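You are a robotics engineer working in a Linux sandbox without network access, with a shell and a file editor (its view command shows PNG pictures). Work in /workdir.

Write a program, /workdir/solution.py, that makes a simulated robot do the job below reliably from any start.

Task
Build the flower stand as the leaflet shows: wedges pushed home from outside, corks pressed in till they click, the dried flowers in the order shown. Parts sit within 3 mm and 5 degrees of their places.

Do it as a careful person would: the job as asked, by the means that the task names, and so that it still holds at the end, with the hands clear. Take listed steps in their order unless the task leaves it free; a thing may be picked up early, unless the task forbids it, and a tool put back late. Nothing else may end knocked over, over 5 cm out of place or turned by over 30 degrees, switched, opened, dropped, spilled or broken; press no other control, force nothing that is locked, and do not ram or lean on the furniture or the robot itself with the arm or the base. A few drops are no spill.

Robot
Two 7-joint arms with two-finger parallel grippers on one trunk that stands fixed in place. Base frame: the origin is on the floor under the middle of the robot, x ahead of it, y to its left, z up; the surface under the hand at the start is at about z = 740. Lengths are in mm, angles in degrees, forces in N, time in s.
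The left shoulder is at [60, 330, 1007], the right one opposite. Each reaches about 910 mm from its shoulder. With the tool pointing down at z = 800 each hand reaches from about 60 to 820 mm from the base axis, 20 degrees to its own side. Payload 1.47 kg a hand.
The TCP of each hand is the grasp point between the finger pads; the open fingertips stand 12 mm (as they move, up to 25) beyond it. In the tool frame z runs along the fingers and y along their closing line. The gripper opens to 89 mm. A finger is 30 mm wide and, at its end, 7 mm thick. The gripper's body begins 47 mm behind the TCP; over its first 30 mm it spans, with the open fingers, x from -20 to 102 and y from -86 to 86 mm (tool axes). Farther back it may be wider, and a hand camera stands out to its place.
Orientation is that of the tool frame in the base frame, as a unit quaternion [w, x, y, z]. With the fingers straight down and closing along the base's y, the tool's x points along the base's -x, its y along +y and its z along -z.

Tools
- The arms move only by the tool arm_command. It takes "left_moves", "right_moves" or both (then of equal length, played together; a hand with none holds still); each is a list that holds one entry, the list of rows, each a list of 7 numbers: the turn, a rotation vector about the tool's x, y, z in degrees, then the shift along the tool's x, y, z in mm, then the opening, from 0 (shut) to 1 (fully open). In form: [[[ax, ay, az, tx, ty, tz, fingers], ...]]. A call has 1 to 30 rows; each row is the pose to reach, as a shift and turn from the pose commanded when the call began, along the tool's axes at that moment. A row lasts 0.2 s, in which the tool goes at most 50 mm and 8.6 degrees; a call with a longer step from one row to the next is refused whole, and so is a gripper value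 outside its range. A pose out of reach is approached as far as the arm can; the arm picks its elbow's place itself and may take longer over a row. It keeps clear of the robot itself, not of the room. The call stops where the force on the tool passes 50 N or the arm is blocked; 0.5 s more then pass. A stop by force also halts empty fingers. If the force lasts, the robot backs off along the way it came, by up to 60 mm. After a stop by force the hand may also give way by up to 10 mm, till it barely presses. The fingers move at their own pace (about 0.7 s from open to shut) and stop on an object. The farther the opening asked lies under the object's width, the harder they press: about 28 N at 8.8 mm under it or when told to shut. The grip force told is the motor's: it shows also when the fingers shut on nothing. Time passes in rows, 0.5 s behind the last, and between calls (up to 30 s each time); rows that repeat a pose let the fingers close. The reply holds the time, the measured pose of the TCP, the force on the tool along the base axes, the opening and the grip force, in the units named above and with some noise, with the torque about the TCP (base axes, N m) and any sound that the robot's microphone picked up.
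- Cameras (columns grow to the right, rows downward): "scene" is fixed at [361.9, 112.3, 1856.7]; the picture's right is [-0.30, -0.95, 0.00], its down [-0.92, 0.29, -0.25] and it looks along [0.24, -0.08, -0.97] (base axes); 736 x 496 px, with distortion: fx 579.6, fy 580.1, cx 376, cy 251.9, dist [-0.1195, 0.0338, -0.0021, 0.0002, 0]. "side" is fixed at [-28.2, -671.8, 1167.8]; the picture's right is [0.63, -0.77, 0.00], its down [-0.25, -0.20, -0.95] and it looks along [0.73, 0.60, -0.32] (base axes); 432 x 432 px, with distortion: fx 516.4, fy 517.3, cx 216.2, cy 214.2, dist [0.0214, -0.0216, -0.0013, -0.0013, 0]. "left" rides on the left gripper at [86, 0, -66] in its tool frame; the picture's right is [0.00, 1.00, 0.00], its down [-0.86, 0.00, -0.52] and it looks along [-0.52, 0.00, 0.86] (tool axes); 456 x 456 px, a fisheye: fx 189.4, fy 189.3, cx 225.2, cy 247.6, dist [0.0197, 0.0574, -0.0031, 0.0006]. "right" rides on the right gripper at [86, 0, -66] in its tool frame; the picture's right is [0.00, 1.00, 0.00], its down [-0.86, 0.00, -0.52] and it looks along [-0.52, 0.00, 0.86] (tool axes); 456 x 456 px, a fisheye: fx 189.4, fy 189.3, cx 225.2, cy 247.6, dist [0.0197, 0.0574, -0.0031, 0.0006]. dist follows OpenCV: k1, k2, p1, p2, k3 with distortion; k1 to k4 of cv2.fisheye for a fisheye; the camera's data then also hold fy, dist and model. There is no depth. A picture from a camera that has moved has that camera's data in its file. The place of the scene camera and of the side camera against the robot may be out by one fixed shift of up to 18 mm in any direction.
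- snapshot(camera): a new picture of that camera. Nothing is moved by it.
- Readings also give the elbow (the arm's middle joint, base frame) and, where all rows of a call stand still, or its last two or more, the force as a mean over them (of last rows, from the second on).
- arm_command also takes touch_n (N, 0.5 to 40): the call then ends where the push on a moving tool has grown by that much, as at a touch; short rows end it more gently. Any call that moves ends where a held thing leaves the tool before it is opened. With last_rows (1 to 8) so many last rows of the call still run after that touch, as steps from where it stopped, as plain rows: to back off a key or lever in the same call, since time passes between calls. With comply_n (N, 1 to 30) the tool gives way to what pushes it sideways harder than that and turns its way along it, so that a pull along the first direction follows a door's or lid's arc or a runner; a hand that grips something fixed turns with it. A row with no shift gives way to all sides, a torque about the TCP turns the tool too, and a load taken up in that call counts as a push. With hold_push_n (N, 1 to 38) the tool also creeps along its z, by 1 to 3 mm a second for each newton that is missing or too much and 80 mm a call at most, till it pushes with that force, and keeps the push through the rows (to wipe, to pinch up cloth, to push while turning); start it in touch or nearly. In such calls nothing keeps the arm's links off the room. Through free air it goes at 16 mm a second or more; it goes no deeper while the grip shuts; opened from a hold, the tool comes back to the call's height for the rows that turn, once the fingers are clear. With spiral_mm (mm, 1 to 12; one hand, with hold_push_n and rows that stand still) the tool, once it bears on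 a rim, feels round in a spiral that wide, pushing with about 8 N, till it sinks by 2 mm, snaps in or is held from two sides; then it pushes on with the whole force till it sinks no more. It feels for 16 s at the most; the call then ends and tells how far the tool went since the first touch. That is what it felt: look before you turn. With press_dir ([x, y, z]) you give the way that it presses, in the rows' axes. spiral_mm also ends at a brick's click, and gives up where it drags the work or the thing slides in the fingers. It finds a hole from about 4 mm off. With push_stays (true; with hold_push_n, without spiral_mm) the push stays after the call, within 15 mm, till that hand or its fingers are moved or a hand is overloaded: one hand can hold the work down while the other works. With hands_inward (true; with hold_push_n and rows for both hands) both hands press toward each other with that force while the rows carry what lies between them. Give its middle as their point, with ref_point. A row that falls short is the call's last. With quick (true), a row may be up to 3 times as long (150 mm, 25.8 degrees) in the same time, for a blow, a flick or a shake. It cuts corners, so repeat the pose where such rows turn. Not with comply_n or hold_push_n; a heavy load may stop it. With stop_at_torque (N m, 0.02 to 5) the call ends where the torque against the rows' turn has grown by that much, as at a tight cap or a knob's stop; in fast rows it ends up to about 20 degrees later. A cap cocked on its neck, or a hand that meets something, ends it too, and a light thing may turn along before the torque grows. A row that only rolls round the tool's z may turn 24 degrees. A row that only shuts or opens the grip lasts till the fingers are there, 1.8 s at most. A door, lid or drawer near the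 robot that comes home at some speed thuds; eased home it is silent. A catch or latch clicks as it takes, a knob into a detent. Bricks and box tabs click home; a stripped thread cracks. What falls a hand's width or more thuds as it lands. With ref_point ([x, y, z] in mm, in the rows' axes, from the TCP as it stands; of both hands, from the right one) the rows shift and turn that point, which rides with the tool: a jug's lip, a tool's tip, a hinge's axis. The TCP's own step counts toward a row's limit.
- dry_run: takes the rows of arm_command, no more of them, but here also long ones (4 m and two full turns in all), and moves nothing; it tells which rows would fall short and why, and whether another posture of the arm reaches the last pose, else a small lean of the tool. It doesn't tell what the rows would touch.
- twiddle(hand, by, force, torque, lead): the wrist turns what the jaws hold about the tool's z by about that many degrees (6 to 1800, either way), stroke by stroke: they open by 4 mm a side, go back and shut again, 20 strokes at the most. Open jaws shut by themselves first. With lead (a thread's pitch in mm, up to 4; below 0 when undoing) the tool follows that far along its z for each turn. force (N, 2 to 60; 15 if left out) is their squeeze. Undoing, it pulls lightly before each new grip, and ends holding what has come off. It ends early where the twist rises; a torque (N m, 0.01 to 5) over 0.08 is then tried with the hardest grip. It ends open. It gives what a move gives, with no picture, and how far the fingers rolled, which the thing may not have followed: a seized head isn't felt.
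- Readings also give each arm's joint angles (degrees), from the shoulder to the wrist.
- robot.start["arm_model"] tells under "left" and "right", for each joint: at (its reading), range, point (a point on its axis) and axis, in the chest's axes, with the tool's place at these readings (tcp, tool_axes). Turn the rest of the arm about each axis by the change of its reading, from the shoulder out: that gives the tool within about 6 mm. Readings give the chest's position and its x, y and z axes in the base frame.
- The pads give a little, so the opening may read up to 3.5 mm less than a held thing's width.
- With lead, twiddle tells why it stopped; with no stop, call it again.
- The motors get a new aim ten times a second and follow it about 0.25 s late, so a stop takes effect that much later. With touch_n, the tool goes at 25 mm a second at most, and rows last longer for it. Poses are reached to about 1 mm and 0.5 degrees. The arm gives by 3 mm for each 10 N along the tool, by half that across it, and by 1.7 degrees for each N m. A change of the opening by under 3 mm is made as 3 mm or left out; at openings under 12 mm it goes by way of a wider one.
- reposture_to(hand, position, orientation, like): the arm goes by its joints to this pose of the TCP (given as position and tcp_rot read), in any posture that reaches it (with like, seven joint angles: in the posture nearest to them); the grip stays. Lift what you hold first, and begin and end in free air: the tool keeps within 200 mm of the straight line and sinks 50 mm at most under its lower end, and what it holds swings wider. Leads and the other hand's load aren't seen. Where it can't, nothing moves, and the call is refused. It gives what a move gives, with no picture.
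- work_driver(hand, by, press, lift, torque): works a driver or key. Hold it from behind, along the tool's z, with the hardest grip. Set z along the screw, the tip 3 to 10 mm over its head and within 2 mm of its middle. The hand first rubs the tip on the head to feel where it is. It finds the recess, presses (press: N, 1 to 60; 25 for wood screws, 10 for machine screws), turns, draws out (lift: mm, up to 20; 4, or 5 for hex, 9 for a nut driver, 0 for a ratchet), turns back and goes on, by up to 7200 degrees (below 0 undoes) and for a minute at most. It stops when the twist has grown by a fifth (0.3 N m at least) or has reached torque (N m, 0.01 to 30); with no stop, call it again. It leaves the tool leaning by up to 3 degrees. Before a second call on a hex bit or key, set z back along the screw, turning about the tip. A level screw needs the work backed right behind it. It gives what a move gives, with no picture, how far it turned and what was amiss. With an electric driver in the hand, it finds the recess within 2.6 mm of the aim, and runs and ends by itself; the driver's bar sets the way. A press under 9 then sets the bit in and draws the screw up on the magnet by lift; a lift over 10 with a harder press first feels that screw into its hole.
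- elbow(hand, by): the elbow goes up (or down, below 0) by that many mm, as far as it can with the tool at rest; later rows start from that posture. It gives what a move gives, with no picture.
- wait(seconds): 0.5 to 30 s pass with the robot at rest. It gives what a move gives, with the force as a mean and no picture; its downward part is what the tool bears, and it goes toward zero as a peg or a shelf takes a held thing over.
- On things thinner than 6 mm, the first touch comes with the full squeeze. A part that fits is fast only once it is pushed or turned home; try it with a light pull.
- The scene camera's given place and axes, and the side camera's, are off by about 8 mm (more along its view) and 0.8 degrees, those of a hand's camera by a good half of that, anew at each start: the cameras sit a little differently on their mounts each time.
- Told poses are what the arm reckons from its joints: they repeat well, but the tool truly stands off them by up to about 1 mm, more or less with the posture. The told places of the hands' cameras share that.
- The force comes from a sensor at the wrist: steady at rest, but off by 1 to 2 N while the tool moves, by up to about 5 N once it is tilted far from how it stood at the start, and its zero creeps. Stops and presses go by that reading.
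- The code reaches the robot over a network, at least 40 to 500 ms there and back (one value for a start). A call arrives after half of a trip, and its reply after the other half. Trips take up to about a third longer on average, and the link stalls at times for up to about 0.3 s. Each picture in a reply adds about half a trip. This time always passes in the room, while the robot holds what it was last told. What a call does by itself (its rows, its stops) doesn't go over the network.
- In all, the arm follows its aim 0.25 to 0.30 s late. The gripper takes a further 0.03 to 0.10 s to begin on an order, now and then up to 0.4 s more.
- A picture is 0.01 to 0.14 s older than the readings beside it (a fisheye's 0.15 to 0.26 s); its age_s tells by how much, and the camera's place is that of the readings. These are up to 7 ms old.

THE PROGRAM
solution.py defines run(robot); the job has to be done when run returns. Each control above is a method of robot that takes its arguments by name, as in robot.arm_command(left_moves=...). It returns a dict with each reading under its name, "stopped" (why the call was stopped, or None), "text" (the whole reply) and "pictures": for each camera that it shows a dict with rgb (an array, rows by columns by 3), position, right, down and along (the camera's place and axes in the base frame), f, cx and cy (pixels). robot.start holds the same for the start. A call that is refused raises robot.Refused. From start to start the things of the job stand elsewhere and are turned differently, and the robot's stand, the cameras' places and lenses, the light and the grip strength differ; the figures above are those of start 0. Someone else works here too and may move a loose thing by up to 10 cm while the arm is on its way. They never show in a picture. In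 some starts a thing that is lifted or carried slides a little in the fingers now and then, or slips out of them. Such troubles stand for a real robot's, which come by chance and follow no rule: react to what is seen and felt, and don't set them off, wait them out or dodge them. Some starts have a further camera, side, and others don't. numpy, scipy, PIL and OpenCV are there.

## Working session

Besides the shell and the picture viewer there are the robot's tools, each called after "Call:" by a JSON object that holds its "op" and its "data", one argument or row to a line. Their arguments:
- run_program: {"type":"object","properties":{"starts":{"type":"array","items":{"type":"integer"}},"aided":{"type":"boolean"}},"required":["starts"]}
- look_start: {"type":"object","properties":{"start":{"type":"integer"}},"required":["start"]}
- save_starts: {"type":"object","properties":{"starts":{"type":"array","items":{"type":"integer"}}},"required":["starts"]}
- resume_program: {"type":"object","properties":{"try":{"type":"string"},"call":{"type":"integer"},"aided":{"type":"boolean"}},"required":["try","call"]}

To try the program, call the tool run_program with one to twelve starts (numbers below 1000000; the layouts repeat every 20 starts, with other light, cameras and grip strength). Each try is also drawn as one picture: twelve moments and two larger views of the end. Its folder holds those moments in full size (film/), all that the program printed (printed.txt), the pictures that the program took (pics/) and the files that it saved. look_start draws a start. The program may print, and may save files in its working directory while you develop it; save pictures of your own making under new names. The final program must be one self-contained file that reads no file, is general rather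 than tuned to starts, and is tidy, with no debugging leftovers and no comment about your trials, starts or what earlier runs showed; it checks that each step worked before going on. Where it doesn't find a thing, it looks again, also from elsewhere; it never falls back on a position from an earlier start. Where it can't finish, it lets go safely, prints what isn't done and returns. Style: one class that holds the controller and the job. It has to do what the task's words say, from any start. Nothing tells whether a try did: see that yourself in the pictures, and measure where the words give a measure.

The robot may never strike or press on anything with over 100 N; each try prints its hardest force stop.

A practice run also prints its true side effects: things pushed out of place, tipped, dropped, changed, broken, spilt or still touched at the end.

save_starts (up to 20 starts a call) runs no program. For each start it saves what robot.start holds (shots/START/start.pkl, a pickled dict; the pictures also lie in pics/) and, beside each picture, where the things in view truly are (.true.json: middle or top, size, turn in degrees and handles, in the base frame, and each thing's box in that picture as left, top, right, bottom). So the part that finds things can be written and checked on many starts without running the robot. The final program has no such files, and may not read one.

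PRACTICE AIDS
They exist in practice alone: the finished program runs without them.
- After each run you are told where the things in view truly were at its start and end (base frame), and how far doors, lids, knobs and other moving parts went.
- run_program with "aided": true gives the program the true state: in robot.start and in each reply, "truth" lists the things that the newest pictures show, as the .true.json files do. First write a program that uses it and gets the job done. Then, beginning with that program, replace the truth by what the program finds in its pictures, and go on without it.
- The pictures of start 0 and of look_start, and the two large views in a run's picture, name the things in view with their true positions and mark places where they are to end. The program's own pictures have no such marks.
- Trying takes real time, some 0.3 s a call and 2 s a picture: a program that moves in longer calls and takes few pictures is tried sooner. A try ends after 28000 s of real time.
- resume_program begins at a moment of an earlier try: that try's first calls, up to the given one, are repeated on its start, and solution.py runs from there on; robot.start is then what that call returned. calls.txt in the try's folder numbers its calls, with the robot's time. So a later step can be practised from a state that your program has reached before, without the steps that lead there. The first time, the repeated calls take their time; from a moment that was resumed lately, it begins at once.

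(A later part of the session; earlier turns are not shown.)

```bash
cd /workdir; cat src/30_arm.py src/32_move.py src/40_see.py
```

```text
    # ------------------------------------------------------------ kinematics

    def read_arm(self, hand):
        start = self.robot.start
        model = start['arm_model'][hand]
        chest = pose(start['chest position'], np.array(start['chest axes']).T)
        axes = unit(np.array(model['axis']) @ chest[:3, :3].T)
        return Record(at=np.array(model['at']), range=np.array(model['range']), axes=axes,
                      skew=np.cross(np.eye(3), axes[:, None]), points=carry(chest, model['point']),
                      tool=self.tool(hand))

    def forward(self, hand, joints):
        """Tool axes, TCP, joint axes and joint points for each row of joint angles."""
        arm = self.arms[hand]
        change = np.radians(joints - arm.at)[..., None, None]
        turns = np.eye(3) + np.sin(change) * arm.skew + (1 - np.cos(change)) * (arm.skew @ arm.skew)
        frame, offset = np.tile(np.eye(3), (len(joints), 1, 1)), np.zeros((len(joints), 3))
        axes, points = [], []
        for k in range(7):
            axes.append(frame @ arm.axes[k])
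            points.append(frame @ arm.points[k] + offset)
            frame = frame @ turns[:, k]
            offset = points[k] - frame @ arm.points[k]
        return (frame @ arm.tool[:3, :3], frame @ arm.tool[:3, 3] + offset,
                np.stack(axes, 1), np.stack(points, 1))

    def tool_poses(self, hand, joints):
        poses = np.tile(pose(), (len(joints), 1, 1))
        poses[:, :3, :3], poses[:, :3, 3], _, _ = self.forward(hand, joints)
        return poses

    @staticmethod
    def strain(joints):
        """How awkward postures are, and the slope of that by joint."""
        beyond = joints - np.clip(joints, EASY_JOINTS[0], EASY_JOINTS[1])
        return ((joints ** 2) @ JOINT_WEIGHTS + (beyond ** 2).sum(-1) / 200,
                2 * joints * JOINT_WEIGHTS + beyond / 100)

    def upright_posture(self, hand, poses):
        """A first guess at the joints: elbow up, arm in one plane, the last joint turned to suit."""
        arm = self.arms[hand]
        wrist = poses[:, :3, 3] - 240 * poses[:, :3, 2] - arm.points[0]
        joints = np.tile([0.0, 20, 0, 95, 0, 70, 0], (len(poses), 1))
        joints[:, 0] = heading(wrist.T) * arm.axes[0, 2]
        frame, _, axes, _ = self.forward(hand, joints)
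        rest = frame.transpose(0, 2, 1) @ poses[:, :3, :3]
        roll = np.degrees(np.arctan2(rest[:, 1, 0] - rest[:, 0, 1], rest[:, 0, 0] + rest[:, 1, 1]))
        joints[:, 6] = roll * np.sum(axes[:, 6] * frame[:, :, 2], -1)
        return joints

    def postures(self, hand, poses, like=None):
        """Joint angles for each pose, and their strain: infinite where the pose is out of reach."""
        poses = np.asarray(poses)
        joints = self.upright_posture(hand, poses) if like is None else np.zeros((len(poses), 7)) + like
        for step in range(22):
            frame, tcp, axes, points = self.forward(hand, joints)
            twist = Rotation.from_matrix(poses[:, :3, :3] @ frame.transpose(0, 2, 1)).as_rotvec()
            error = np.concatenate([(poses[:, :3, 3] - tcp) / 300, twist], 1)
            columns = np.concatenate([np.cross(axes, tcp[:, None] - points) / 300, axes], 2)
            rows = columns.transpose(0, 2, 1)
            drift = np.zeros_like(joints)
            if like is None and step < 16:
                drift = np.clip(-self.strain(joints)[1], -0.25, 0.25)
            wanted = error[..., None] - rows @ drift[..., None]
            change = drift + (columns @ np.linalg.solve(rows @ columns + 4e-4 * np.eye(6), wanted))[..., 0]
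            change /= np.maximum(1, np.abs(change).max(1, keepdims=True) / 0.45)
            joints = np.clip(joints + np.degrees(change), JOINT_LIMITS[0], JOINT_LIMITS[1])
            if like is not None and norm(error).max() < 1e-3:
                break
        return joints, np.where(norm(error) < 4e-3, self.strain(joints)[0], np.inf)


    # ------------------------------------------------------------ moving

    def tool(self, hand):
        axes = Rotation.from_quat(np.roll(self.state[hand + '_tcp_rot'], -1)).as_matrix()
        return pose(self.state[hand + '_position'], axes)

    def joints(self, hand):
        return np.array(self.state[hand + '_joint angles'])

    def width(self, hand):
        return self.state[hand + '_grip_width']

    def force(self, hand):
        return np.array(self.state[hand + '_wrist_force'])

    def command(self, control, **arguments):
        """Makes a call that moves the robot, and follows what the hand holds."""
        self.state = control(**arguments)
        self.after_call(control, arguments)  #DBG
        self.clicked |= any(sound in str(self.state.get('heard')) for sound in ('snap', 'click'))
        if self.load:
            hand, thing = self.load.hand, self.load.thing
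            thing.pose = self.tool(hand) @ inverse(self.load.grasp.pose)
            if self.width(hand) < 1.4:
                self.load = None
                self.lose(thing)
                raise RuntimeError(f'the {thing.kind} slipped out of the fingers')
            if self.width(hand) < self.load.grasp.least - 1:
                self.load.grasp.least, self.load.handicap = 0, 60
                raise RuntimeError(f'the {thing.kind} has turned in the fingers')

    def go(self, hand, *goals, pace=44.0, **options):
        """Moves the tool straight from goal to goal, by so many mm a row; returns how far it ends from the last."""
        steps, last = [], self.tool(hand)
        for goal in goals:
            count = int(max(apart(last, goal) / pace, norm(turn_between(last, goal)) / 7.8)) + 1
            steps, last = steps + [blend(last, goal, (k + 1) / count) for k in range(count)], goal
        steps += [last] * (len(steps) > 1 and not options)
        for some in np.array_split(steps, (len(steps) + 25) // 26):
            start = self.tool(hand)
            rows = [[*turn_between(start, step), *(inverse(start) @ step)[:3, 3], self.openings[hand] / WIDEST]
                    for step in some]
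            self.command(self.robot.arm_command, **{hand + '_moves': [np.round(rows, 3).tolist()]}, **options)
            if self.state['stopped'] or apart(self.tool(hand), some[-1]) > 5:
                break
        return apart(self.tool(hand), last)

    def grip(self, hand, opening):
        self.openings[hand] = opening
        self.go(hand, self.tool(hand))

    def feel(self, hand, force, *goals):
        """Goes slowly from goal to goal till the tool meets something; returns how far it ends from the last."""
        return self.go(hand, *goals, pace=5, touch_n=force)

    def push_down(self, hand, force, aside=np.zeros(3), **options):
        tool = self.tool(hand)
        self.go(hand, *[moved(tool, aside * share) for share in (0.4, 0.8, 1, 1)], hold_push_n=force,
                press_dir=(-tool[2, :3]).round(4).tolist(), **options)

    def ground(self):
        """A height map of the table, the leaflet and the arms' mounts, with room for whatever stands beside the kit."""
        x, y = (np.arange(size) + corner for size, corner in zip(MAP_SIZE, MAP_CORNER))
        leaflet = max(self.edge, 400) + EDGE_TO_LEAFLET
        ahead = np.select([x < 175, x < self.edge - 3, x < leaflet + 35], [TABLE, 0, TABLE], TABLE + 1.7 * (x - leaflet))
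        beside = np.select([y < min(self.breadth, default=-500) - 100, y > max([395, *self.breadth]) + 200],
                           [TABLE + 60, 2000], 0)
        heights = np.maximum(ahead[:, None].astype(np.float32), beside.astype(np.float32))
        for hand in HANDS:
            cv2.circle(heights, (self.shoulder(hand)[:2] - MAP_CORNER)[::-1].astype(int).tolist(), 115, 1090, -1)
        return heights.ravel()

    def relief(self, things):
        """Height maps of the ground and these things; each has them wider by a further margin."""
        heights = self.ground()
        for thing in things:
            points = carry(thing.pose, thing.shape.cloud).astype(np.float32)
            np.maximum.at(heights, cells(points), points[:, 2])
        maps = [cv2.morphologyEx(heights.reshape(MAP_SIZE), cv2.MORPH_CLOSE, np.ones((3, 3)))]
        for size in (3, 5, 7, 13):
            maps.append(cv2.dilate(maps[-1], cv2.getStructuringElement(cv2.MORPH_ELLIPSE, (size, size))))
        return maps

    @staticmethod
    def headroom(heights, poses, cloud):
        """For each pose, how far the cloud stays above the height map."""
        points = carry_all(np.asarray(poses, np.float32), cloud)
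        return (points[..., 2] - heights.ravel()[cells(points)]).min(1)

    def arm_room(self, heights, hand, joints):
        """For each posture, how far the wrist and the forearm stay above the height map."""
        elbows, wrists = self.forward(hand, joints)[3][:, [3, 5], None].transpose(1, 0, 2, 3)
        points = np.concatenate([wrists + share * (elbows - wrists) + ARM_GIRTH
                                 for share in (0, 0.15, 0.3, 0.5, 0.75, 1)], 1)
        return (points[..., 2] - heights.ravel()[cells(points)]).min(1)

    def bulk(self, hand):
        """Points on the gripper and on what it holds, in the tool's frame."""
        loaded = self.load and self.load.hand == hand
        widths = round(self.width(hand)), round(self.width(hand) if loaded else self.openings[hand])
        cloud = gripper_cloud(max(widths), min(widths))
        if loaded:
            cloud = np.r_[cloud, carry(inverse(self.load.grasp.pose), self.load.thing.shape.cloud[::5])]
        return cloud.astype(np.float32)

    def obstacles(self):
        return self.known(self.load.thing) if self.load else self.known()

    def safe_height(self):
        """The height to keep above while things stand in unknown places."""
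        heights = [thing.shape.corners[:, 2].max() + 25 for thing in self.things if thing.pose is None]
        return TABLE + max(heights, default=0)

    def nearness(self, hand, joints):
        """For each posture of this arm, how far it is from the other arm."""
        bones = []
        for side, angles in ((hand, joints), (other_hand(hand), self.joints(other_hand(hand))[None])):
            frame, tcp, _, points = self.forward(side, angles)
            chain = np.stack([points[:, 3], points[:, 5], tcp - 200 * frame[..., 2], tcp, tcp + frame @ (95, 0, -60)], 1)
            bones.append(np.concatenate([chain[:, 1:] + share * (chain[:, :-1] - chain[:, 1:])
                                         for share in (0, 0.33, 0.67)], 1))
        return norm(bones[0][:, :, None] - bones[1][0]).min((1, 2))

    def ascent(self, hand, start, joints):
        """Poses and postures straight above this one; higher up they draw in where the arm is too short."""
        inward = unit((self.shoulder(hand) - start[:3, 3]) * (1, 1, 0))
        poses, postures, pulls = [start], [joints], np.array([0, 8, 16, 28])
        for step in range(12):
            options = [moved(poses[-1], 25 * Z + pull * inward) for pull in pulls]
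            found, strain = self.postures(hand, options, postures[-1])
            best = np.argmin(strain + (0.1 if step > 1 else 2) * pulls)
            if np.isinf(strain[best]) or poses[-1][2, 3] > 1150:
                break
            poses, postures = poses + [options[best]], postures + [found[best]]
        return np.array(poses), np.array(postures)

    def route(self, hand, goal, by_rows):
        """The way to a pose: up, across as low as is clear, and down; by rows if no joint has to swing far."""
        (joints,), (strain,) = self.postures(hand, [goal])
        if np.isinf(strain):
            raise RuntimeError('a pose is out of reach')
        ups, leaving = self.ascent(hand, self.tool(hand), self.joints(hand))
        downs, coming = self.ascent(hand, goal, joints)
        heights, cloud, routes = self.relief(self.obstacles())[-1], self.bulk(hand), []
        lowest = [carry_all(poses, cloud)[..., 2].min(1) for poses in (ups, downs)]
        for level in self.safe_height() + np.arange(0, 400, 15):
            up, down = (min(np.searchsorted(low, level), len(low) - 1) for low in lowest)
            postures, change = np.linspace(leaving[up], coming[down], 41), np.abs(coming[down] - leaving[up])
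            across = self.tool_poses(hand, postures)
            across[:, :3, 3] += np.linspace((ups[up] - across[0])[:3, 3], (downs[down] - across[-1])[:3, 3], 41)
            room = min(self.headroom(heights, across, cloud).min(), self.arm_room(heights, hand, postures).min() + 10)
            plain = by_rows and postures[:, 5].min() > 15 and change[2] < 25 and change[4] < 70 and abs(joints[6]) < 160
            routes.append(Record(room=room, plain=plain, up=ups[:up + 1], across=across, down=downs[down::-1],
                                 postures=np.r_[postures, coming[:down]]))
            if room > 15:
                break
        return max(routes, key=lambda route: route.room)

    def follow(self, hand, *goals):
        """Goes by rows through free air; returns whether the hand got there, and backs off if it met something."""
        if not goals or self.go(hand, *goals) < 4:
            return True
        if 'force' in (self.state['stopped'] or '') or norm(self.force(hand)) > 8:
            self.go(hand, moved(self.tool(hand), 40 * Z), pace=15)
            raise RuntimeError('the hand met something on its way')
        return False

    def swing(self, hand, poses, postures):
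        """Goes through these poses by the joints, in pieces that are nearly straight; by rows where that is refused."""
        points = poses[:, :3, 3]
        stray = norm(points - np.linspace(points[0], points[-1], len(points))).max()
        marks = np.linspace(0, len(poses) - 1, 2 + int(np.sqrt(stray / 35))).astype(int)
        for first, last in zip(marks, marks[1:]):
            try:
                self.command(self.robot.reposture_to, hand=hand, position=points[last].tolist(),
                             orientation=np.roll(Rotation.from_matrix(poses[last, :3, :3]).as_quat(), 1).tolist(),
                             like=postures[last].tolist())
            except self.robot.Refused:
                self.log('REFUSED', hand, points[first].round(), points[last].round(), self.joints(hand).round(), postures[last].round(), len(marks) - 1)  #DBG
                self.follow(hand, *thin_out(poses[first:last + 1]))
            if apart(self.tool(hand), poses[last]) > 15:
                break

    def travel(self, hand, goal, by_rows=True):
        """Takes the hand to a pose in free air."""
        route = self.route(hand, goal, by_rows)
        if goal is not AT_EASE[hand]:
            if route.room < 0:
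                self.rest(hand)
                raise RuntimeError('there is no clear way')
            if self.nearness(hand, route.postures).min() < ARMS_APART:
                self.rest(other_hand(hand))
        up, across, down = map(thin_out, (route.up, route.across, route.down))
        if route.plain:
            if not self.follow(hand, *up, route.up[-1], *across, route.down[0], *down, goal):
                self.travel(hand, goal, False)
            return
        self.follow(hand, *up or route.up)
        self.swing(hand, route.across, route.postures)
        if apart(self.tool(hand), route.down[0]) > 5 or not self.follow(hand, *down):
            raise RuntimeError('the hand did not get there')

    def rest(self, hand):
        if apart(self.tool(hand), AT_EASE[hand]) > 20:
            self.travel(hand, AT_EASE[hand])

    # ------------------------------------------------------------ cameras

    def take_view(self, hand, picture):
        """A hand camera's picture, with the camera's pose as the calibrated mount gives it."""
        left, _, right = np.linalg.svd(np.c_[picture['right'], picture['down'], picture['along']])
        self.mounts.setdefault(hand, inverse(self.tool(hand)) @ pose(picture['position'], left @ right))
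        rgb = cv2.GaussianBlur(picture['rgb'].astype(np.float32), (0, 0), 0.6)
        gripper = Record(pose=self.tool(hand), shape=gripper_shape(round(self.width(hand))))
        view = Record(hand=hand, pose=gripper.pose @ self.mounts[hand], lens=picture, rgb=rgb, gripper=gripper,
                      shades=cv2.transform(rgb, SHADES) / np.percentile(rgb[60:280, 80:-80], 80), colours={})
        if hand not in self.rays:
            self.rays[hand] = self.pixel_rays(view)
        return view

    def pixel_rays(self, view):
        """The rays of every second pixel in the camera's axes; they are zero outside the picture's circle."""
        lens, (rows, columns) = view.lens, view.rgb.shape[:2]
        pixels = np.stack(np.meshgrid(np.arange(0.5, columns, 2), np.arange(0.5, rows, 2)), -1)
        flat = (pixels - (lens['cx'], lens['cy'])) / (lens['f'], lens['fy'])
        angles = np.linspace(0, 1.5, 300)
        angle = np.interp(norm(flat), angles * np.polyval([*lens['dist'][::-1], 1], angles ** 2), angles)[..., None]
        rays = np.concatenate([unit(flat) * np.sin(angle), np.cos(angle)], -1)
        return (rays * self.in_picture(view, pixels)[..., None]).astype(np.float32)

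    @staticmethod
    def project(view, points):
        lens, camera = view.lens, view.pose.astype(points.dtype)
        local = (points - camera[:3, 3]) @ camera[:3, :3]
        off_axis = np.sqrt(local[..., 0] ** 2 + local[..., 1] ** 2) + 1e-6
        angle = np.minimum(np.arctan2(off_axis, local[..., 2]), 1.5)
        (k1, k2, k3, k4), square = map(float, lens['dist']), angle * angle
        scale = angle * (1 + square * (k1 + square * (k2 + square * (k3 + square * k4)))) / off_axis
        return np.stack([lens['f'] * scale * local[..., 0] + lens['cx'],
                         lens['fy'] * scale * local[..., 1] + lens['cy']], -1).astype(np.float32)

    @staticmethod
    def in_picture(view, pixels):
        size = np.array(view.rgb.shape[1::-1])
        return ((norm(pixels - (view.lens['cx'], view.lens['cy'])) < 0.5 * size[0])
                & (pixels > 5).all(-1) & (pixels < size - 6).all(-1))

    @staticmethod
    def depth(eye, rays, things, margin):
        """How far each ray from the eye goes before it meets one of the things."""
        result = np.full(len(rays), np.inf)
        for thing in things:
            toward = carry(thing.pose, thing.shape.middle) - eye
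            along = rays @ toward
            gap = toward @ toward - (thing.shape.radius + 4) ** 2
            near = gap < np.maximum(along, 0) ** 2
            if near.any():
                result[near] = np.minimum(result[near], first_hit(
                    thing.shape.solids, carry(inverse(thing.pose), eye), rays[near] @ thing.pose[:3, :3], margin))
        return result

    def find_edge(self, views):
        """Measures how far ahead the table begins: there the views show a step in shade all along."""
        ahead = np.arange(300.0, 560)
        ground = np.stack(np.meshgrid(ahead, np.arange(-500.0, 500, 10), TABLE), -1)[:, :, 0]
        steps = counts = 0
        for view in views:
            pixels = self.project(view, ground)
            seen = self.in_picture(view, pixels) & (pixels[..., 1] < 290) & (norm(ground - view.pose[:3, 3]) < 450)
            shades, seen = cv2.remap(view.shades, pixels, None, cv2.INTER_LINEAR), seen[:, 8:] & seen[:, :-8]
            steps += (np.minimum(norm(shades[:, 8:] - shades[:, :-8]), 0.15) * seen).sum(0)
            counts += seen.sum(0)
        self.edge = ahead[4 + np.argmax(np.convolve(steps / (counts + 20), np.hanning(15), 'same'))]

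    def balance_white(self, hand, views):
        """Takes the commonest bright colour that the camera saw on the table for neutral."""
        ground = np.meshgrid(self.edge + np.arange(30, 430, 8), np.arange(-600.0, 600, 8), TABLE)
        ground = np.stack(ground, -1).reshape(-1, 3)
        colours = []
        for view in views:
            pixels = self.project(view, ground)
            column, row = pixels[self.in_picture(view, pixels) & (pixels[:, 1] < 290)].astype(int).T
            colours.append(view.rgb[row, column] + 1)
        colours = np.concatenate(colours)
        colours = colours[(colours[:, 1] > np.percentile(colours[:, 1], 40)) & (colours.max(1) < 250)]
        tints = np.log(colours) @ TINTS[:2].T
        alike = np.ones(len(tints), bool)
        for _ in range(4):
            alike = (np.abs(tints - np.median(tints[alike], 0)) < (0.1, 0.03)).all(1)
        self.whites[hand] = np.median(colours[alike], 0).astype(np.float32)

    def colour_map(self, view, colour):
        """How much each pixel speaks for (1) or against (-1) that colour."""
        if not view.colours:
            smooth = cv2.GaussianBlur(view.rgb, (0, 0), 0.7) / self.whites[view.hand]
            red, green, blue = cv2.split(np.log(smooth + 0.03))
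            unclipped = np.maximum(red, green + np.minimum(green - blue, 0.2))
            view.tints = cv2.transform(cv2.merge([np.where(view.rgb[..., 0] > 248, unclipped, red), green, blue]), TINTS)
        if colour not in view.colours:
            bounds = cv2.split(cv2.transform(view.tints, np.array(COLOURS[colour])))
            votes = np.clip(np.minimum.reduce(bounds), -1, 1)
            view.colours[colour] = (votes + cv2.erode(votes, None)) / 2 if colour == 'oak' else votes
        return view.colours[colour]

    # ------------------------------------------------------------ fitting models to pictures

    def visible_edges(self, view, thing, others):
        """The edge samples of the thing that the view should show, and how far each can be trusted."""
        model, eye = thing.shape.edges, view.pose[:3, 3]
        rays = model.points - carry(inverse(thing.pose), eye)
        distance = norm(rays)
        rays = rays / distance[:, None]
        facing = -dot(model.normals, rays[:, None])
        wide = model.widths * facing * (view.lens['f'] / distance)[:, None]
        outline = (facing[:, 0] > 0) != (facing[:, 1] > 0)
        crease = ~model.smooth & (facing > 0).all(1)
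        chosen = np.flatnonzero((outline | crease) & (np.abs(dot(rays, model.tangents)) < 0.95))
        chosen = chosen[self.in_picture(view, self.project(view, carry(thing.pose, model.points[chosen])))]
        world = rays[chosen] @ thing.pose[:3, :3].T
        free = np.minimum(self.depth(eye, world, [thing, *others], -0.7), self.depth(eye, world, [view.gripper], 2.0))
        chosen = chosen[free > distance[chosen]]
        narrow = ~model.smooth & (np.where(outline, wide.max(1), wide.min(1)) < 3.5)
        trust = np.where(narrow, np.where(outline, 0.4, 0.15), 1.0)
        return Record(view=view, thing=thing, chosen=chosen, outline=outline[chosen], trust=trust[chosen])

    def measure_edges(self, edges, reach, by_colour):
        """Finds how many pixels each edge sample lies from the edge in the picture, and how clear that is."""
        view, model, place = edges.view, edges.thing.shape.edges, edges.thing.pose
        points, tangents = carry(place, model.points[edges.chosen]), model.tangents[edges.chosen] @ place[:3, :3].T
        rays = points - view.pose[:3, 3]
        across = unit(np.cross(rays, tangents))
        across *= np.sign(dot(across, model.normals[edges.chosen].sum(1) @ place[:3, :3].T))[:, None]
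        pixel = norm(rays)[:, None] / view.lens['f']
        at = self.project(view, points)
        step = self.project(view, points + pixel * across) - at
        aside = 1.3 * unit(self.project(view, points + pixel * tangents) - at)
        offsets = np.arange(-reach - 1.5, reach + 1.6, 0.5, dtype=np.float32)
        line = at[:, None] + offsets[:, None] * step[:, None]
        picture = self.colour_map(view, edges.thing.shape.colour) if by_colour else view.shades
        strips = [cv2.remap(picture, line + side * aside[:, None], None, cv2.INTER_LINEAR) for side in (-1, 0, 1)]
        profile = sum(strips) / 3
        if by_colour:
            slope = np.maximum(profile[:, :-4] - profile[:, 4:], 0) * edges.outline[:, None] * 0.3
        else:
            slope = norm(profile[:, 4:] - profile[:, :-4])
        peaks = (slope[:, 1:-1] >= slope[:, :-2]) & (slope[:, 1:-1] > slope[:, 2:])
        best = 1 + np.argmax(peaks * np.sqrt(slope[:, 1:-1]) * np.exp(-(offsets[3:-3] / reach) ** 2), 1)
        rows = np.arange(len(best))
        before, top, after = (slope[rows, best + k] for k in (-1, 0, 1))
        edges.offset = offsets[best + 2] + 0.25 * np.clip((after - before) / (2 * top - before - after + 1e-6), -1, 1)
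        slant = 0 if by_colour else norm((strips[2] - strips[0])[rows, best + 2])
        edges.clear = peaks[rows, best - 1] * top ** 2 / (top ** 2 + 2 * slant ** 2 + 0.05 ** 2)
        edges.points, edges.across = points, across / pixel

    def fit(self, things, views, freedoms, stages, others=()):
        """Moves things and cameras, as far as the freedoms let them, till the models' edges lie on the pictures'.

        Returns the edge samples as last measured.
        """
        spread = np.concatenate([freedom.spread for freedom in freedoms])
        total, samples = np.zeros(len(spread)), []
        for number, (reach, by_colour) in enumerate(stages):
            if number % 2 == 0:
                samples = [self.visible_edges(view, thing, [other for other in (*things, *others) if other is not thing])
                           for view in views for thing in things]
                samples = [edges for edges in samples if len(edges.chosen)]
            if not samples:
                break
            for edges in samples:
                self.measure_edges(edges, reach, by_colour)
            slopes = np.concatenate([np.concatenate([self.edge_slopes(edges, freedom) for freedom in freedoms], 1)
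                                     for edges in samples])
            offsets = np.concatenate([edges.offset for edges in samples])
            weights = np.concatenate([edges.clear * edges.trust for edges in samples])
            change = np.zeros(len(spread))
            for scale in (reach, reach / 2, reach / 3, reach / 3):
                weighted = slopes.T * (weights / (1 + ((offsets - slopes @ change) / scale) ** 2) ** 2)
                change = np.linalg.solve(weighted @ slopes + np.diag(spread ** -2.0),
                                         weighted @ offsets - total / spread ** 2)
            total += change
            for edges, moves in zip(samples, np.split(slopes @ change, np.cumsum([len(e.chosen) for e in samples]))):
                edges.offset -= moves
            for freedom, twist in zip(freedoms, change.reshape(-1, 6)):
                motion = pose(twist[:3]) @ turn(twist[3:], 1)
                freedom.motion = freedom.motion @ motion
                for member in freedom.members:
                    frame = member.pose if freedom.frame is None else freedom.frame
                    member.pose = frame @ motion @ inverse(frame) @ member.pose
                if freedom.frame is not None:
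                    freedom.frame = moved(freedom.frame, freedom.frame[:3, :3] @ twist[:3])
        return samples

    @staticmethod
    def agreement(samples, things):
        """The share of the things' edges that the pictures bear out."""
        samples = [edges for edges in samples if among(edges.thing, things)]
        borne = sum(edges.trust @ (edges.clear * np.exp(-edges.offset ** 2)) for edges in samples)
        return borne / (sum(edges.trust.sum() for edges in samples) + 5)

    @staticmethod
    def edge_slopes(edges, freedom):
        """How many pixels the edge samples move for each mm and degree of a freedom."""
        for member, sign in ((edges.thing, 1), (edges.view, -1)):
            if among(member, freedom.members):
                frame = member.pose if freedom.frame is None else freedom.frame
                across = sign * edges.across @ frame[:3, :3]
                return np.c_[across, np.radians(np.cross(carry(inverse(frame), edges.points), across))]
        return np.zeros((len(edges.chosen), 6))

    def fill(self, thing, views):
        """By what share more of the thing's area in view shows its colour than not."""
        points, normals = carry(thing.pose, thing.shape.faces.points), thing.shape.faces.normals @ thing.pose[:3, :3].T
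        gain = total = 0
        for view in views:
            eye, pixels = view.pose[:3, 3], self.project(view, points)
            rays = unit(points - eye)
            free = self.depth(eye, rays, [*self.known(thing), view.gripper], 0.5) > norm(points - eye) - 2
            areas = np.maximum(-dot(normals, rays), 0) * free * self.in_picture(view, pixels)
            areas *= np.minimum(1, 250 / norm(points - eye)) ** 6
            gain += areas @ cv2.remap(self.colour_map(view, thing.shape.colour), pixels[None], None, cv2.INTER_LINEAR)[0]
            total += areas.sum()
        return gain / (total + norm(normals).sum() / 27)
```

```bash
cd /workdir; cat src/45_find.py src/50_world.py
```

```text
    # ------------------------------------------------------------ searching pictures for things

    def cover(self, view, things, afresh=True):
        """Marks in the view how far away known things are, and which colour they account for."""
        eye, rays = view.pose[:3, 3], (self.rays[view.hand] @ view.pose[:3, :3].T).reshape(-1, 3)
        if afresh:
            to_table = (TABLE - eye[2]) / np.minimum(rays[:, 2], -1e-3)
            view.range = np.where(rays.any(1), self.depth(eye, rays, [view.gripper], 2.0), 0)
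            beyond = eye[0] + to_table * rays[:, 0] < self.edge + 10
            view.accounted = {colour: beyond & (colour in ('oak', 'walnut', 'slate', 'cream')) for colour in COLOURS}
        for thing in things:
            depth = self.depth(eye, rays, [thing], 2.0)
            view.range = np.minimum(view.range, depth + 4)
            view.accounted[thing.shape.colour] |= depth < np.inf

    def votes(self, view, colour, points):
        """Whether the view shows that colour at the points (1) or not (-1), and whether they are hidden from it."""
        rows, columns = view.rgb.shape[:2]
        pixels = self.project(view, points) + 0.5
        column = np.clip(pixels[..., 0], 0, columns - 1).astype(np.int32)
        row = np.clip(pixels[..., 1], 0, rows - 1).astype(np.int32)
        coarse = (row >> 1) * self.rays[view.hand].shape[1] + (column >> 1)
        distance = norm(points - view.pose[:3, 3].astype(points.dtype))
        seen, sharpness = view.range[coarse] > distance, np.minimum(1, 300 / distance) ** 4
        vote = self.colour_map(view, colour)[row, column]
        return sharpness * np.where(seen & ~(view.accounted[colour][coarse] & (vote > 0)), vote, 0), sharpness * ~seen

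    def silhouette(self, model, poses, views, step=1):
        """For each pose, how much more of the thing's area shows its colour than not, and how much of it counts."""
        poses, (gain, counted) = poses.astype(np.float32), np.zeros((2, len(poses)))
        points = carry_all(poses, model.faces.points[::step].astype(np.float32))
        normals = step * model.faces.normals[::step].astype(np.float32) @ poses[:, :3, :3].transpose(0, 2, 1)
        for view in views:
            areas = np.maximum(dot(normals, unit(view.pose[:3, 3].astype(np.float32) - points)), 0)
            vote, hidden = self.votes(view, model.colour, points)
            gain += dot(areas, vote - 0.1 * hidden)
            counted += dot(areas, np.abs(vote))
        return gain, counted

    def coloured_points(self, colour, views, points):
        """Those of the points at which the views agree on that colour."""
        votes = np.array([self.votes(view, colour, points)[0] for view in views])
        return points[votes.sum(0) > 0.3 * np.abs(votes).sum(0) + min(0.55, 0.25 * len(views))]

    def best_views(self, views, point, count):
        """The nearest views that have the point in the picture."""
        views = [view for view in views if self.in_picture(view, self.project(view, point))]
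        return sorted(views, key=lambda view: norm(view.pose[:3, 3] - point))[:count]

    def guess_poses(self, kind, rest, seeds, count):
        """Random poses in that way of resting which put some point of the thing on one of the seeds."""
        model, random = SHAPES[kind], self.random
        poses = motions(np.zeros((count, 3)), np.outer(random.uniform(0, 360, count), Z)) @ rest
        anchors = model.middle + 0.8 * (random.choice(model.faces.points, count) - model.middle)
        poses[:, :3, 3] = random.choice(seeds, count) - dot(poses[:, :3, :3], anchors[:, None])
        lowest = poses[:, 2, 3] + carry(rest, model.corners)[:, 2].min()
        level = TABLE + model.levels[np.abs(lowest[:, None] - TABLE - model.levels).argmin(1)]
        poses[:, 2, 3] += np.where((lowest < level + 10) | (kind in FLAT_THINGS), level - lowest, 0)
        return poses

    def sunk(self, kind, poses):
        """For each pose of a thing, how deep it would lie in the table or in the base of a tray."""
        corners = carry_all(poses, SHAPES[kind].corners)
        floor = np.full(corners.shape[:2], TABLE)
        for tray in self.known() * (kind not in LARGE_THINGS):
            if 'tray' in tray.kind:
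                floor[(np.abs(carry(inverse(tray.pose), corners)[..., :2]) < (126, 116)).all(-1)] = TABLE + 8
        return np.maximum(0, (floor - corners[..., 2]).max(1))

    def climb(self, kind, poses, views, sizes, tilting):
        """Improves each pose by random steps of falling size, for the thing's silhouette to match the views."""
        model, trials = SHAPES[kind], 20
        for size in sizes:
            steps = self.random.normal(size=(len(poses), trials, 6)) * self.random.random((len(poses), trials, 1))
            steps[:, 0] = steps[:, :trials // 2, 2:5] = 0
            steps = size * model.span * steps.reshape(-1, 6) * [1, 1, kind not in FLAT_THINGS, tilting, tilting, 1]
            tried = np.repeat(poses, trials, 0)
            middles = carry_all(tried, model.middle[None])[:, 0]
            tried[:, :3, 3] -= middles
            tried = motions(middles + steps[:, :3], steps[:, 3:] * 80 / model.span) @ tried
            tried[:, 2, 3] += self.sunk(kind, tried)
            gains = self.silhouette(model, tried, views, 2 if size > 0.1 else 1)[0].reshape(-1, trials)
            poses = tried[np.arange(len(poses)) * trials + gains.argmax(1)]
        order = np.argsort(-gains.max(1))
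        return poses[order], gains.max(1)[order]

    @staticmethod
    def distinct(model, poses, share=0.5):
        """The poses without those that are much like an earlier one."""
        kept = []
        for place in poses:
            corners = carry_all(place @ model.symmetries, model.corners)
            if all(norm(corners - carry(other, model.corners)).max(1).min() > share * model.span for other in kept):
                kept.append(place)
        return np.array(kept)

    def at_rest(self, kind, place, within):
        """The pose of rest on a level surface that is near this pose, if there is one."""
        model = SHAPES[kind]
        ups = (model.rests[:, None] @ model.symmetries)[..., 2, :3].reshape(-1, 3)
        if len(model.symmetries) > 2:
            ups = (model.rests @ turn(Z, 180 - heading(place[2])))[:, 2, :3]
        up = ups[np.argmax(ups @ place[2, :3])]
        if up @ place[2, :3] > np.cos(np.radians(6 + 150 / model.span)):
            place = about(carry(place, model.middle), tip_onto(place[:3, :3] @ up, Z)) @ place
            gaps = TABLE + model.levels - carry(place, model.corners)[:, 2].min()
            place = moved(place, Z * gaps[np.abs(gaps).argmin()])
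            if np.abs(gaps).min() < within and self.sunk(kind, place[None])[0] < 3:
                return place
        return None

    def rate(self, thing, views, free, stages, others):
        """Fits a thing to the views, and notes how well its edges and its colour then agree with them."""
        thing.edges = self.agreement(self.fit([thing], views, [free], stages, others), [thing])
        gain, counted = self.silhouette(thing.shape, thing.pose[None], views)
        thing.fill = gain[0] / (counted[0] + 30)
        thing.score = (thing.edges + 0.3 * thing.fill + 0.07 * thing.level - 0.15 * (thing.pose[2, 2] < -0.5)
                       - 0.15 * (self.sunk(thing.kind, thing.pose[None])[0] > 4))
        return thing

    def try_pose(self, kind, place, level, views, others):
        """Fits a thing to the views from this pose, level or free to tilt."""
        thing = Record(kind=kind, shape=SHAPES[kind], pose=place, level=level)
        shifts, turns = ((4, 4, 0.1), (0.03, 0.03, 6)) if level else (3, 6)
        stages = WIDE_STAGES if kind in LARGE_THINGS else COLOUR_STAGES if kind == 'tube' else STAGES
        return self.rate(thing, views, freedom([thing], pose(self.middle(thing)), shifts, turns), stages, others)

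    def along_stalk(self, model, place, views):
        """The pose of a flower that lies with its head there, and its stalk where the views show a thin line."""
        head = (model.neck + model.radius) / 2 * Z
        poses = motions(np.tile(carry(place, head), (240, 1)), np.outer(np.arange(0, 360, 1.5), Z))
        poses = poses @ model.rests[1] @ pose(-head)
        line = carry_all(poses, np.outer(np.linspace(5, model.neck - 5, 25), Z))
        beside, ridges = 5 * poses[:, None, :3, 1], 0
        for view in views:
            left, middle, right = (cv2.remap(view.shades, self.project(view, line + side * beside), None,
                                             cv2.INTER_LINEAR) for side in (-1, 0, 1))
            ridges += np.clip(dot(middle - left, middle - right), 0, 0.005).sum(1)
        return poses[np.argmax(ridges)]

    def lettering(self, place, views):
        """How much lighter a lying sign is near its top, where the lettering is, than at its foot."""
        top = np.array([(x, 2 * np.sign(place[2, 1]), z) for x in range(-12, 13, 2) for z in range(22, 27)])
        bands, lighter = carry(place, [top, top * (1, 1, -1) + 30 * Z]), 0
        for view in views:
            shades = cv2.remap(view.shades, self.project(view, bands), None, cv2.INTER_LINEAR)[..., 0].mean(1)
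            lighter += np.clip((shades[0] - shades[1]) / shades.sum(), -0.2, 0.2) / apart(view.pose, place) ** 2
        return lighter

    def best_fit(self, kind, seeds, views, others):
        """The pose in which a thing of that kind best accounts for the coloured points."""
        model, flat, poses = SHAPES[kind], kind in FLAT_THINGS, []
        for rest in model.rests:
            guesses = self.guess_poses(kind, rest, seeds, 300)
            poses += list(guesses[np.argsort(-self.silhouette(model, guesses, views, 3)[0])[:4]])
        poses, gains = self.climb(kind, np.array(poses), views, (0.35, 0.25, 0.2, 0.12), False)
        poses = self.distinct(model, poses[gains >= gains[0] - 0.5 * abs(gains[0])])[:6]
        if kind in LARGE_THINGS:
            poses, gains = self.climb(kind, poses[:2], views, (0.25, 0.2, 0.15, 0.1, 0.1, 0.07, 0.05), False)
            place = self.at_rest(kind, poses[0], 12)
            fits = [self.try_pose(kind, poses[0] if place is None else place, place is not None, views, others)]
            fits += [self.try_pose(kind, fits[0].pose @ other, fits[0].level, views, others)
                     for other in LOOK_ALIKES[kind.split()[-1]]]
            if flat or max(thing.edges for thing in fits) > self.sure:
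                return max(fits, key=lambda thing: thing.score)
        poses = self.distinct(model, [*poses, *[poses[0] @ about(model.middle, turn(axis, 180)) for axis in (X, Y, Z)]])
        poses, gains = self.climb(kind, poses, views, (0.2, 0.12, 0.08, 0.05), False)
        tilted, more = self.climb(kind, poses[:3], views, (0.25, 0.2, 0.15, 0.1, 0.07, 0.05), True)
        poses, gains, fits = np.r_[poses, tilted], np.r_[gains, more], []
        places = list(self.distinct(model, poses[gains >= gains.max() - 0.25 * abs(gains.max())], 0.25)[:8])
        places += [thing.was for thing in self.of_kind(kind) if thing.pose is None and thing.was is not None
                   and norm(seeds - carry(thing.was, model.middle)).min() < model.span]
        if kind in FLOWERS:
            places.append(self.along_stalk(model, places[0], views))
        for place in places:
            fits.append(self.try_pose(kind, place, False, views, others))
            place = self.at_rest(kind, fits[-1].pose, 5)
            if place is not None:
                fits.append(self.try_pose(kind, place, True, views, others))
        best = max(fits, key=lambda thing: thing.score)
        if kind == 'sign' and abs(best.pose[2, 2]) < 0.7 and self.lettering(best.pose, views) < 0:
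            best.pose = best.pose @ about(model.middle, turn(Y, 180))
        return best

    def search(self, kind, count, views, known, points):
        """Looks among the points for so many things of a kind that are none of the known things."""
        model, found, doubtful = SHAPES[kind], [], []
        seeds = self.coloured_points(model.colour, views, points)
        for _ in range(count + 4):
            if len(found) == count or len(seeds) < 2:
                break
            crowd = cKDTree(seeds).query_ball_point(seeds, model.span, return_length=True)
            middle = seeds[np.argmax(crowd * np.interp(seeds[:, 0] - self.edge, (380, 460), (1, 0.1)))]
            near = norm(seeds - middle) < 1.2 * model.span
            chosen = self.best_views(views, middle.astype(float), 10 if kind in FLAT_THINGS else 6)
            thing = self.best_fit(kind, seeds[near], chosen, [*known, *found])
            self.log('search', kind, len(seeds), near.sum(), carry(thing.pose, model.middle).round(1), 'fill %.2f edges %.2f' % (thing.fill, thing.edges), thing.level)  #DBG
            if thing.fill > 0.3 and thing.edges > self.sure:
                found.append(thing)
                for view in views:
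                    self.cover(view, [thing], afresh=False)
                seeds = self.coloured_points(model.colour, views, seeds)
            else:
                doubtful += [thing] * bool(thing.fill > 0 and thing.edges + 0.1 * thing.fill > 0.8 * self.sure)
                seeds = seeds[~near]
        for thing in sorted(doubtful, key=lambda each: -each.score):
            if len(found) < count and all(norm(self.middle(thing) - self.middle(other)) > model.span for other in found):
                found.append(thing)
                for view in views:
                    self.cover(view, [thing], afresh=False)
        return found

    @staticmethod
    def middle(thing):
        return carry(thing.pose, thing.shape.middle)

    # ------------------------------------------------------------ keeping track of where things are

    def known(self, *left_out):
        return [thing for thing in self.things if thing.pose is not None and not among(thing, left_out)]

    def of_kind(self, kind):
        return [thing for thing in self.things if thing.kind == kind]

    def stand(self):
        """The plinth and all that has been put on it."""
        return [self.plinth, *[thing for thing in self.things if thing.seat is not None]]

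    def search_points(self, kind, around, reach):
        """A grid of the points within reach of a place that a thing of that kind might fill."""
        model = SHAPES[kind]
        heights = {round(level + z - carry(rest, model.corners)[:, 2].min()) for rest in model.rests
                   for level in model.levels[:2] for z in [carry(rest, model.middle)[2]]}
        if kind in ('post', 'tube'):
            heights |= {25, 80}
        if reach < 400 and kind not in FLAT_THINGS:
            heights |= {30, 45, 60, 80, 100, 120, 135}
        step = np.clip(model.span / 6, 4, 12)
        points = np.stack(np.meshgrid(self.edge + np.arange(10, 480, step), np.arange(-700, 600, step),
                                      TABLE + np.array(sorted(heights))), -1).reshape(-1, 3)
        return points[norm(points[:, :2] - around[:2]) < reach].astype(np.float32)

    def find_lost(self, views, around, reach, kinds=KIT):
        """Searches the views, within reach of a place, for the things whose whereabouts are unknown."""
        for view in views:
            self.cover(view, self.known())
        for kind in dict.fromkeys(kinds):
            lost = [thing for thing in self.of_kind(kind) if thing.pose is None]
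            found = self.as_laid_out(kind, views) if lost and kind in LAID_OUT else []
            if lost and not found:
                found = self.search(kind, len(lost), views, self.known(), self.search_points(kind, around, reach))
            for thing, match in zip(lost, found):
                thing.pose, thing.level = match.pose, match.level

    def as_laid_out(self, kind, views):
        """The thing in its place on the tray, if the views show it there."""
        holder, places = LAID_OUT[kind]
        holder, fits = self.of_kind(holder)[0], []
        for place in places * (holder.pose is not None):
            thing = Record(kind=kind, shape=SHAPES[kind], pose=holder.pose @ place, level=kind not in FLOWERS)
            if thing.level:
                free, stages = freedom([thing], thing.pose, (1, 0.6, 0.1), (0.1, 0.05, 0.5)), STAGES[2:]
            else:
                free, stages = freedom([thing], thing.pose @ shift(z=25), 0.3, (2, 2, 0.1)), STAGES
            fits.append(self.rate(thing, self.best_views(views, self.middle(thing), 5), free, stages, self.known()))
            self.log('laid out', kind, 'fill %.2f edges %.2f' % (thing.fill, thing.edges))  #DBG
        found = sorted([thing for thing in fits if thing.edges > 0.22 and (thing.fill > 0.2 or kind == 'sign')],
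                       key=lambda thing: -thing.score)[:1]
        for view in views:
            self.cover(view, found, afresh=False)
        return found

    def sight_fingers(self, hand, views):
        """Shifts a camera on its mount till the open fingers lie where its pictures show them."""
        black = 1 - 2 * np.minimum(np.max([view.shades[..., 0] for view in views], 0), 1)
        fingers, nothing = Record(pose=pose(), shape=OPEN_FINGERS), Record(pose=shift(z=-1000), shape=OPEN_FINGERS)
        fits = [(0.3, self.mounts[hand])]
        for aside in (0, -10, 10):
            view = Record(pose=moved(self.mounts[hand], aside * Y), lens=views[0].lens, rgb=views[0].rgb,
                          colours={'black': black}, gripper=nothing)
            samples = self.fit([fingers], [view], [freedom([view], None, 6, 0.01)], OUTLINE_STAGES)
            fits.append((self.agreement(samples, [fingers]), view.pose))
        mount = max(fits, key=lambda fit: fit[0])[1]
        self.log('fingers', hand, np.round([fit[0] for fit in fits], 2), (inverse(self.mounts[hand]) @ mount)[:3, 3].round(1))  #DBG
        for view in views:
            view.pose = view.pose @ inverse(self.mounts[hand]) @ mount
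        self.mounts[hand] = mount

    def calibrate(self, views):
        """Finds the large things and, by them and the fingers, how the cameras truly sit on the hands."""
        own = {hand: [view for view in views if view.hand == hand] for hand in HANDS}
        for hand in HANDS:
            self.sight_fingers(hand, own[hand])
        self.find_edge(views)
        for hand in HANDS:
            self.balance_white(hand, own[hand])
        for self.sure, kinds, stages in ((0.0, LARGE_THINGS[:2], [(reach, True) for reach in (12, 10, 8, 6, 4, 3)]),
                                         (0.4, LARGE_THINGS, [(reach, False) for reach in (5, 4, 3, 2, 2, 1.5)])):
            for thing in self.things:
                thing.pose = None
            self.find_lost(views, np.zeros(3), np.inf, kinds)
            mounts = [freedom(own[hand], None, 0.5, 0.7) for hand in HANDS]
            shakes = [freedom([view], None, 0.3, 0.08) for view in views]
            places = [freedom([thing], thing.pose, (8, 8, 0.05), (0.02, 0.02, 3)) for thing in self.known()]
            self.fit(self.known(), views, mounts + shakes + places, stages)
            for hand, mount in zip(HANDS, mounts):
                self.mounts[hand] = self.mounts[hand] @ mount.motion
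                self.sight_fingers(hand, own[hand])
            self.find_edge(views)
```

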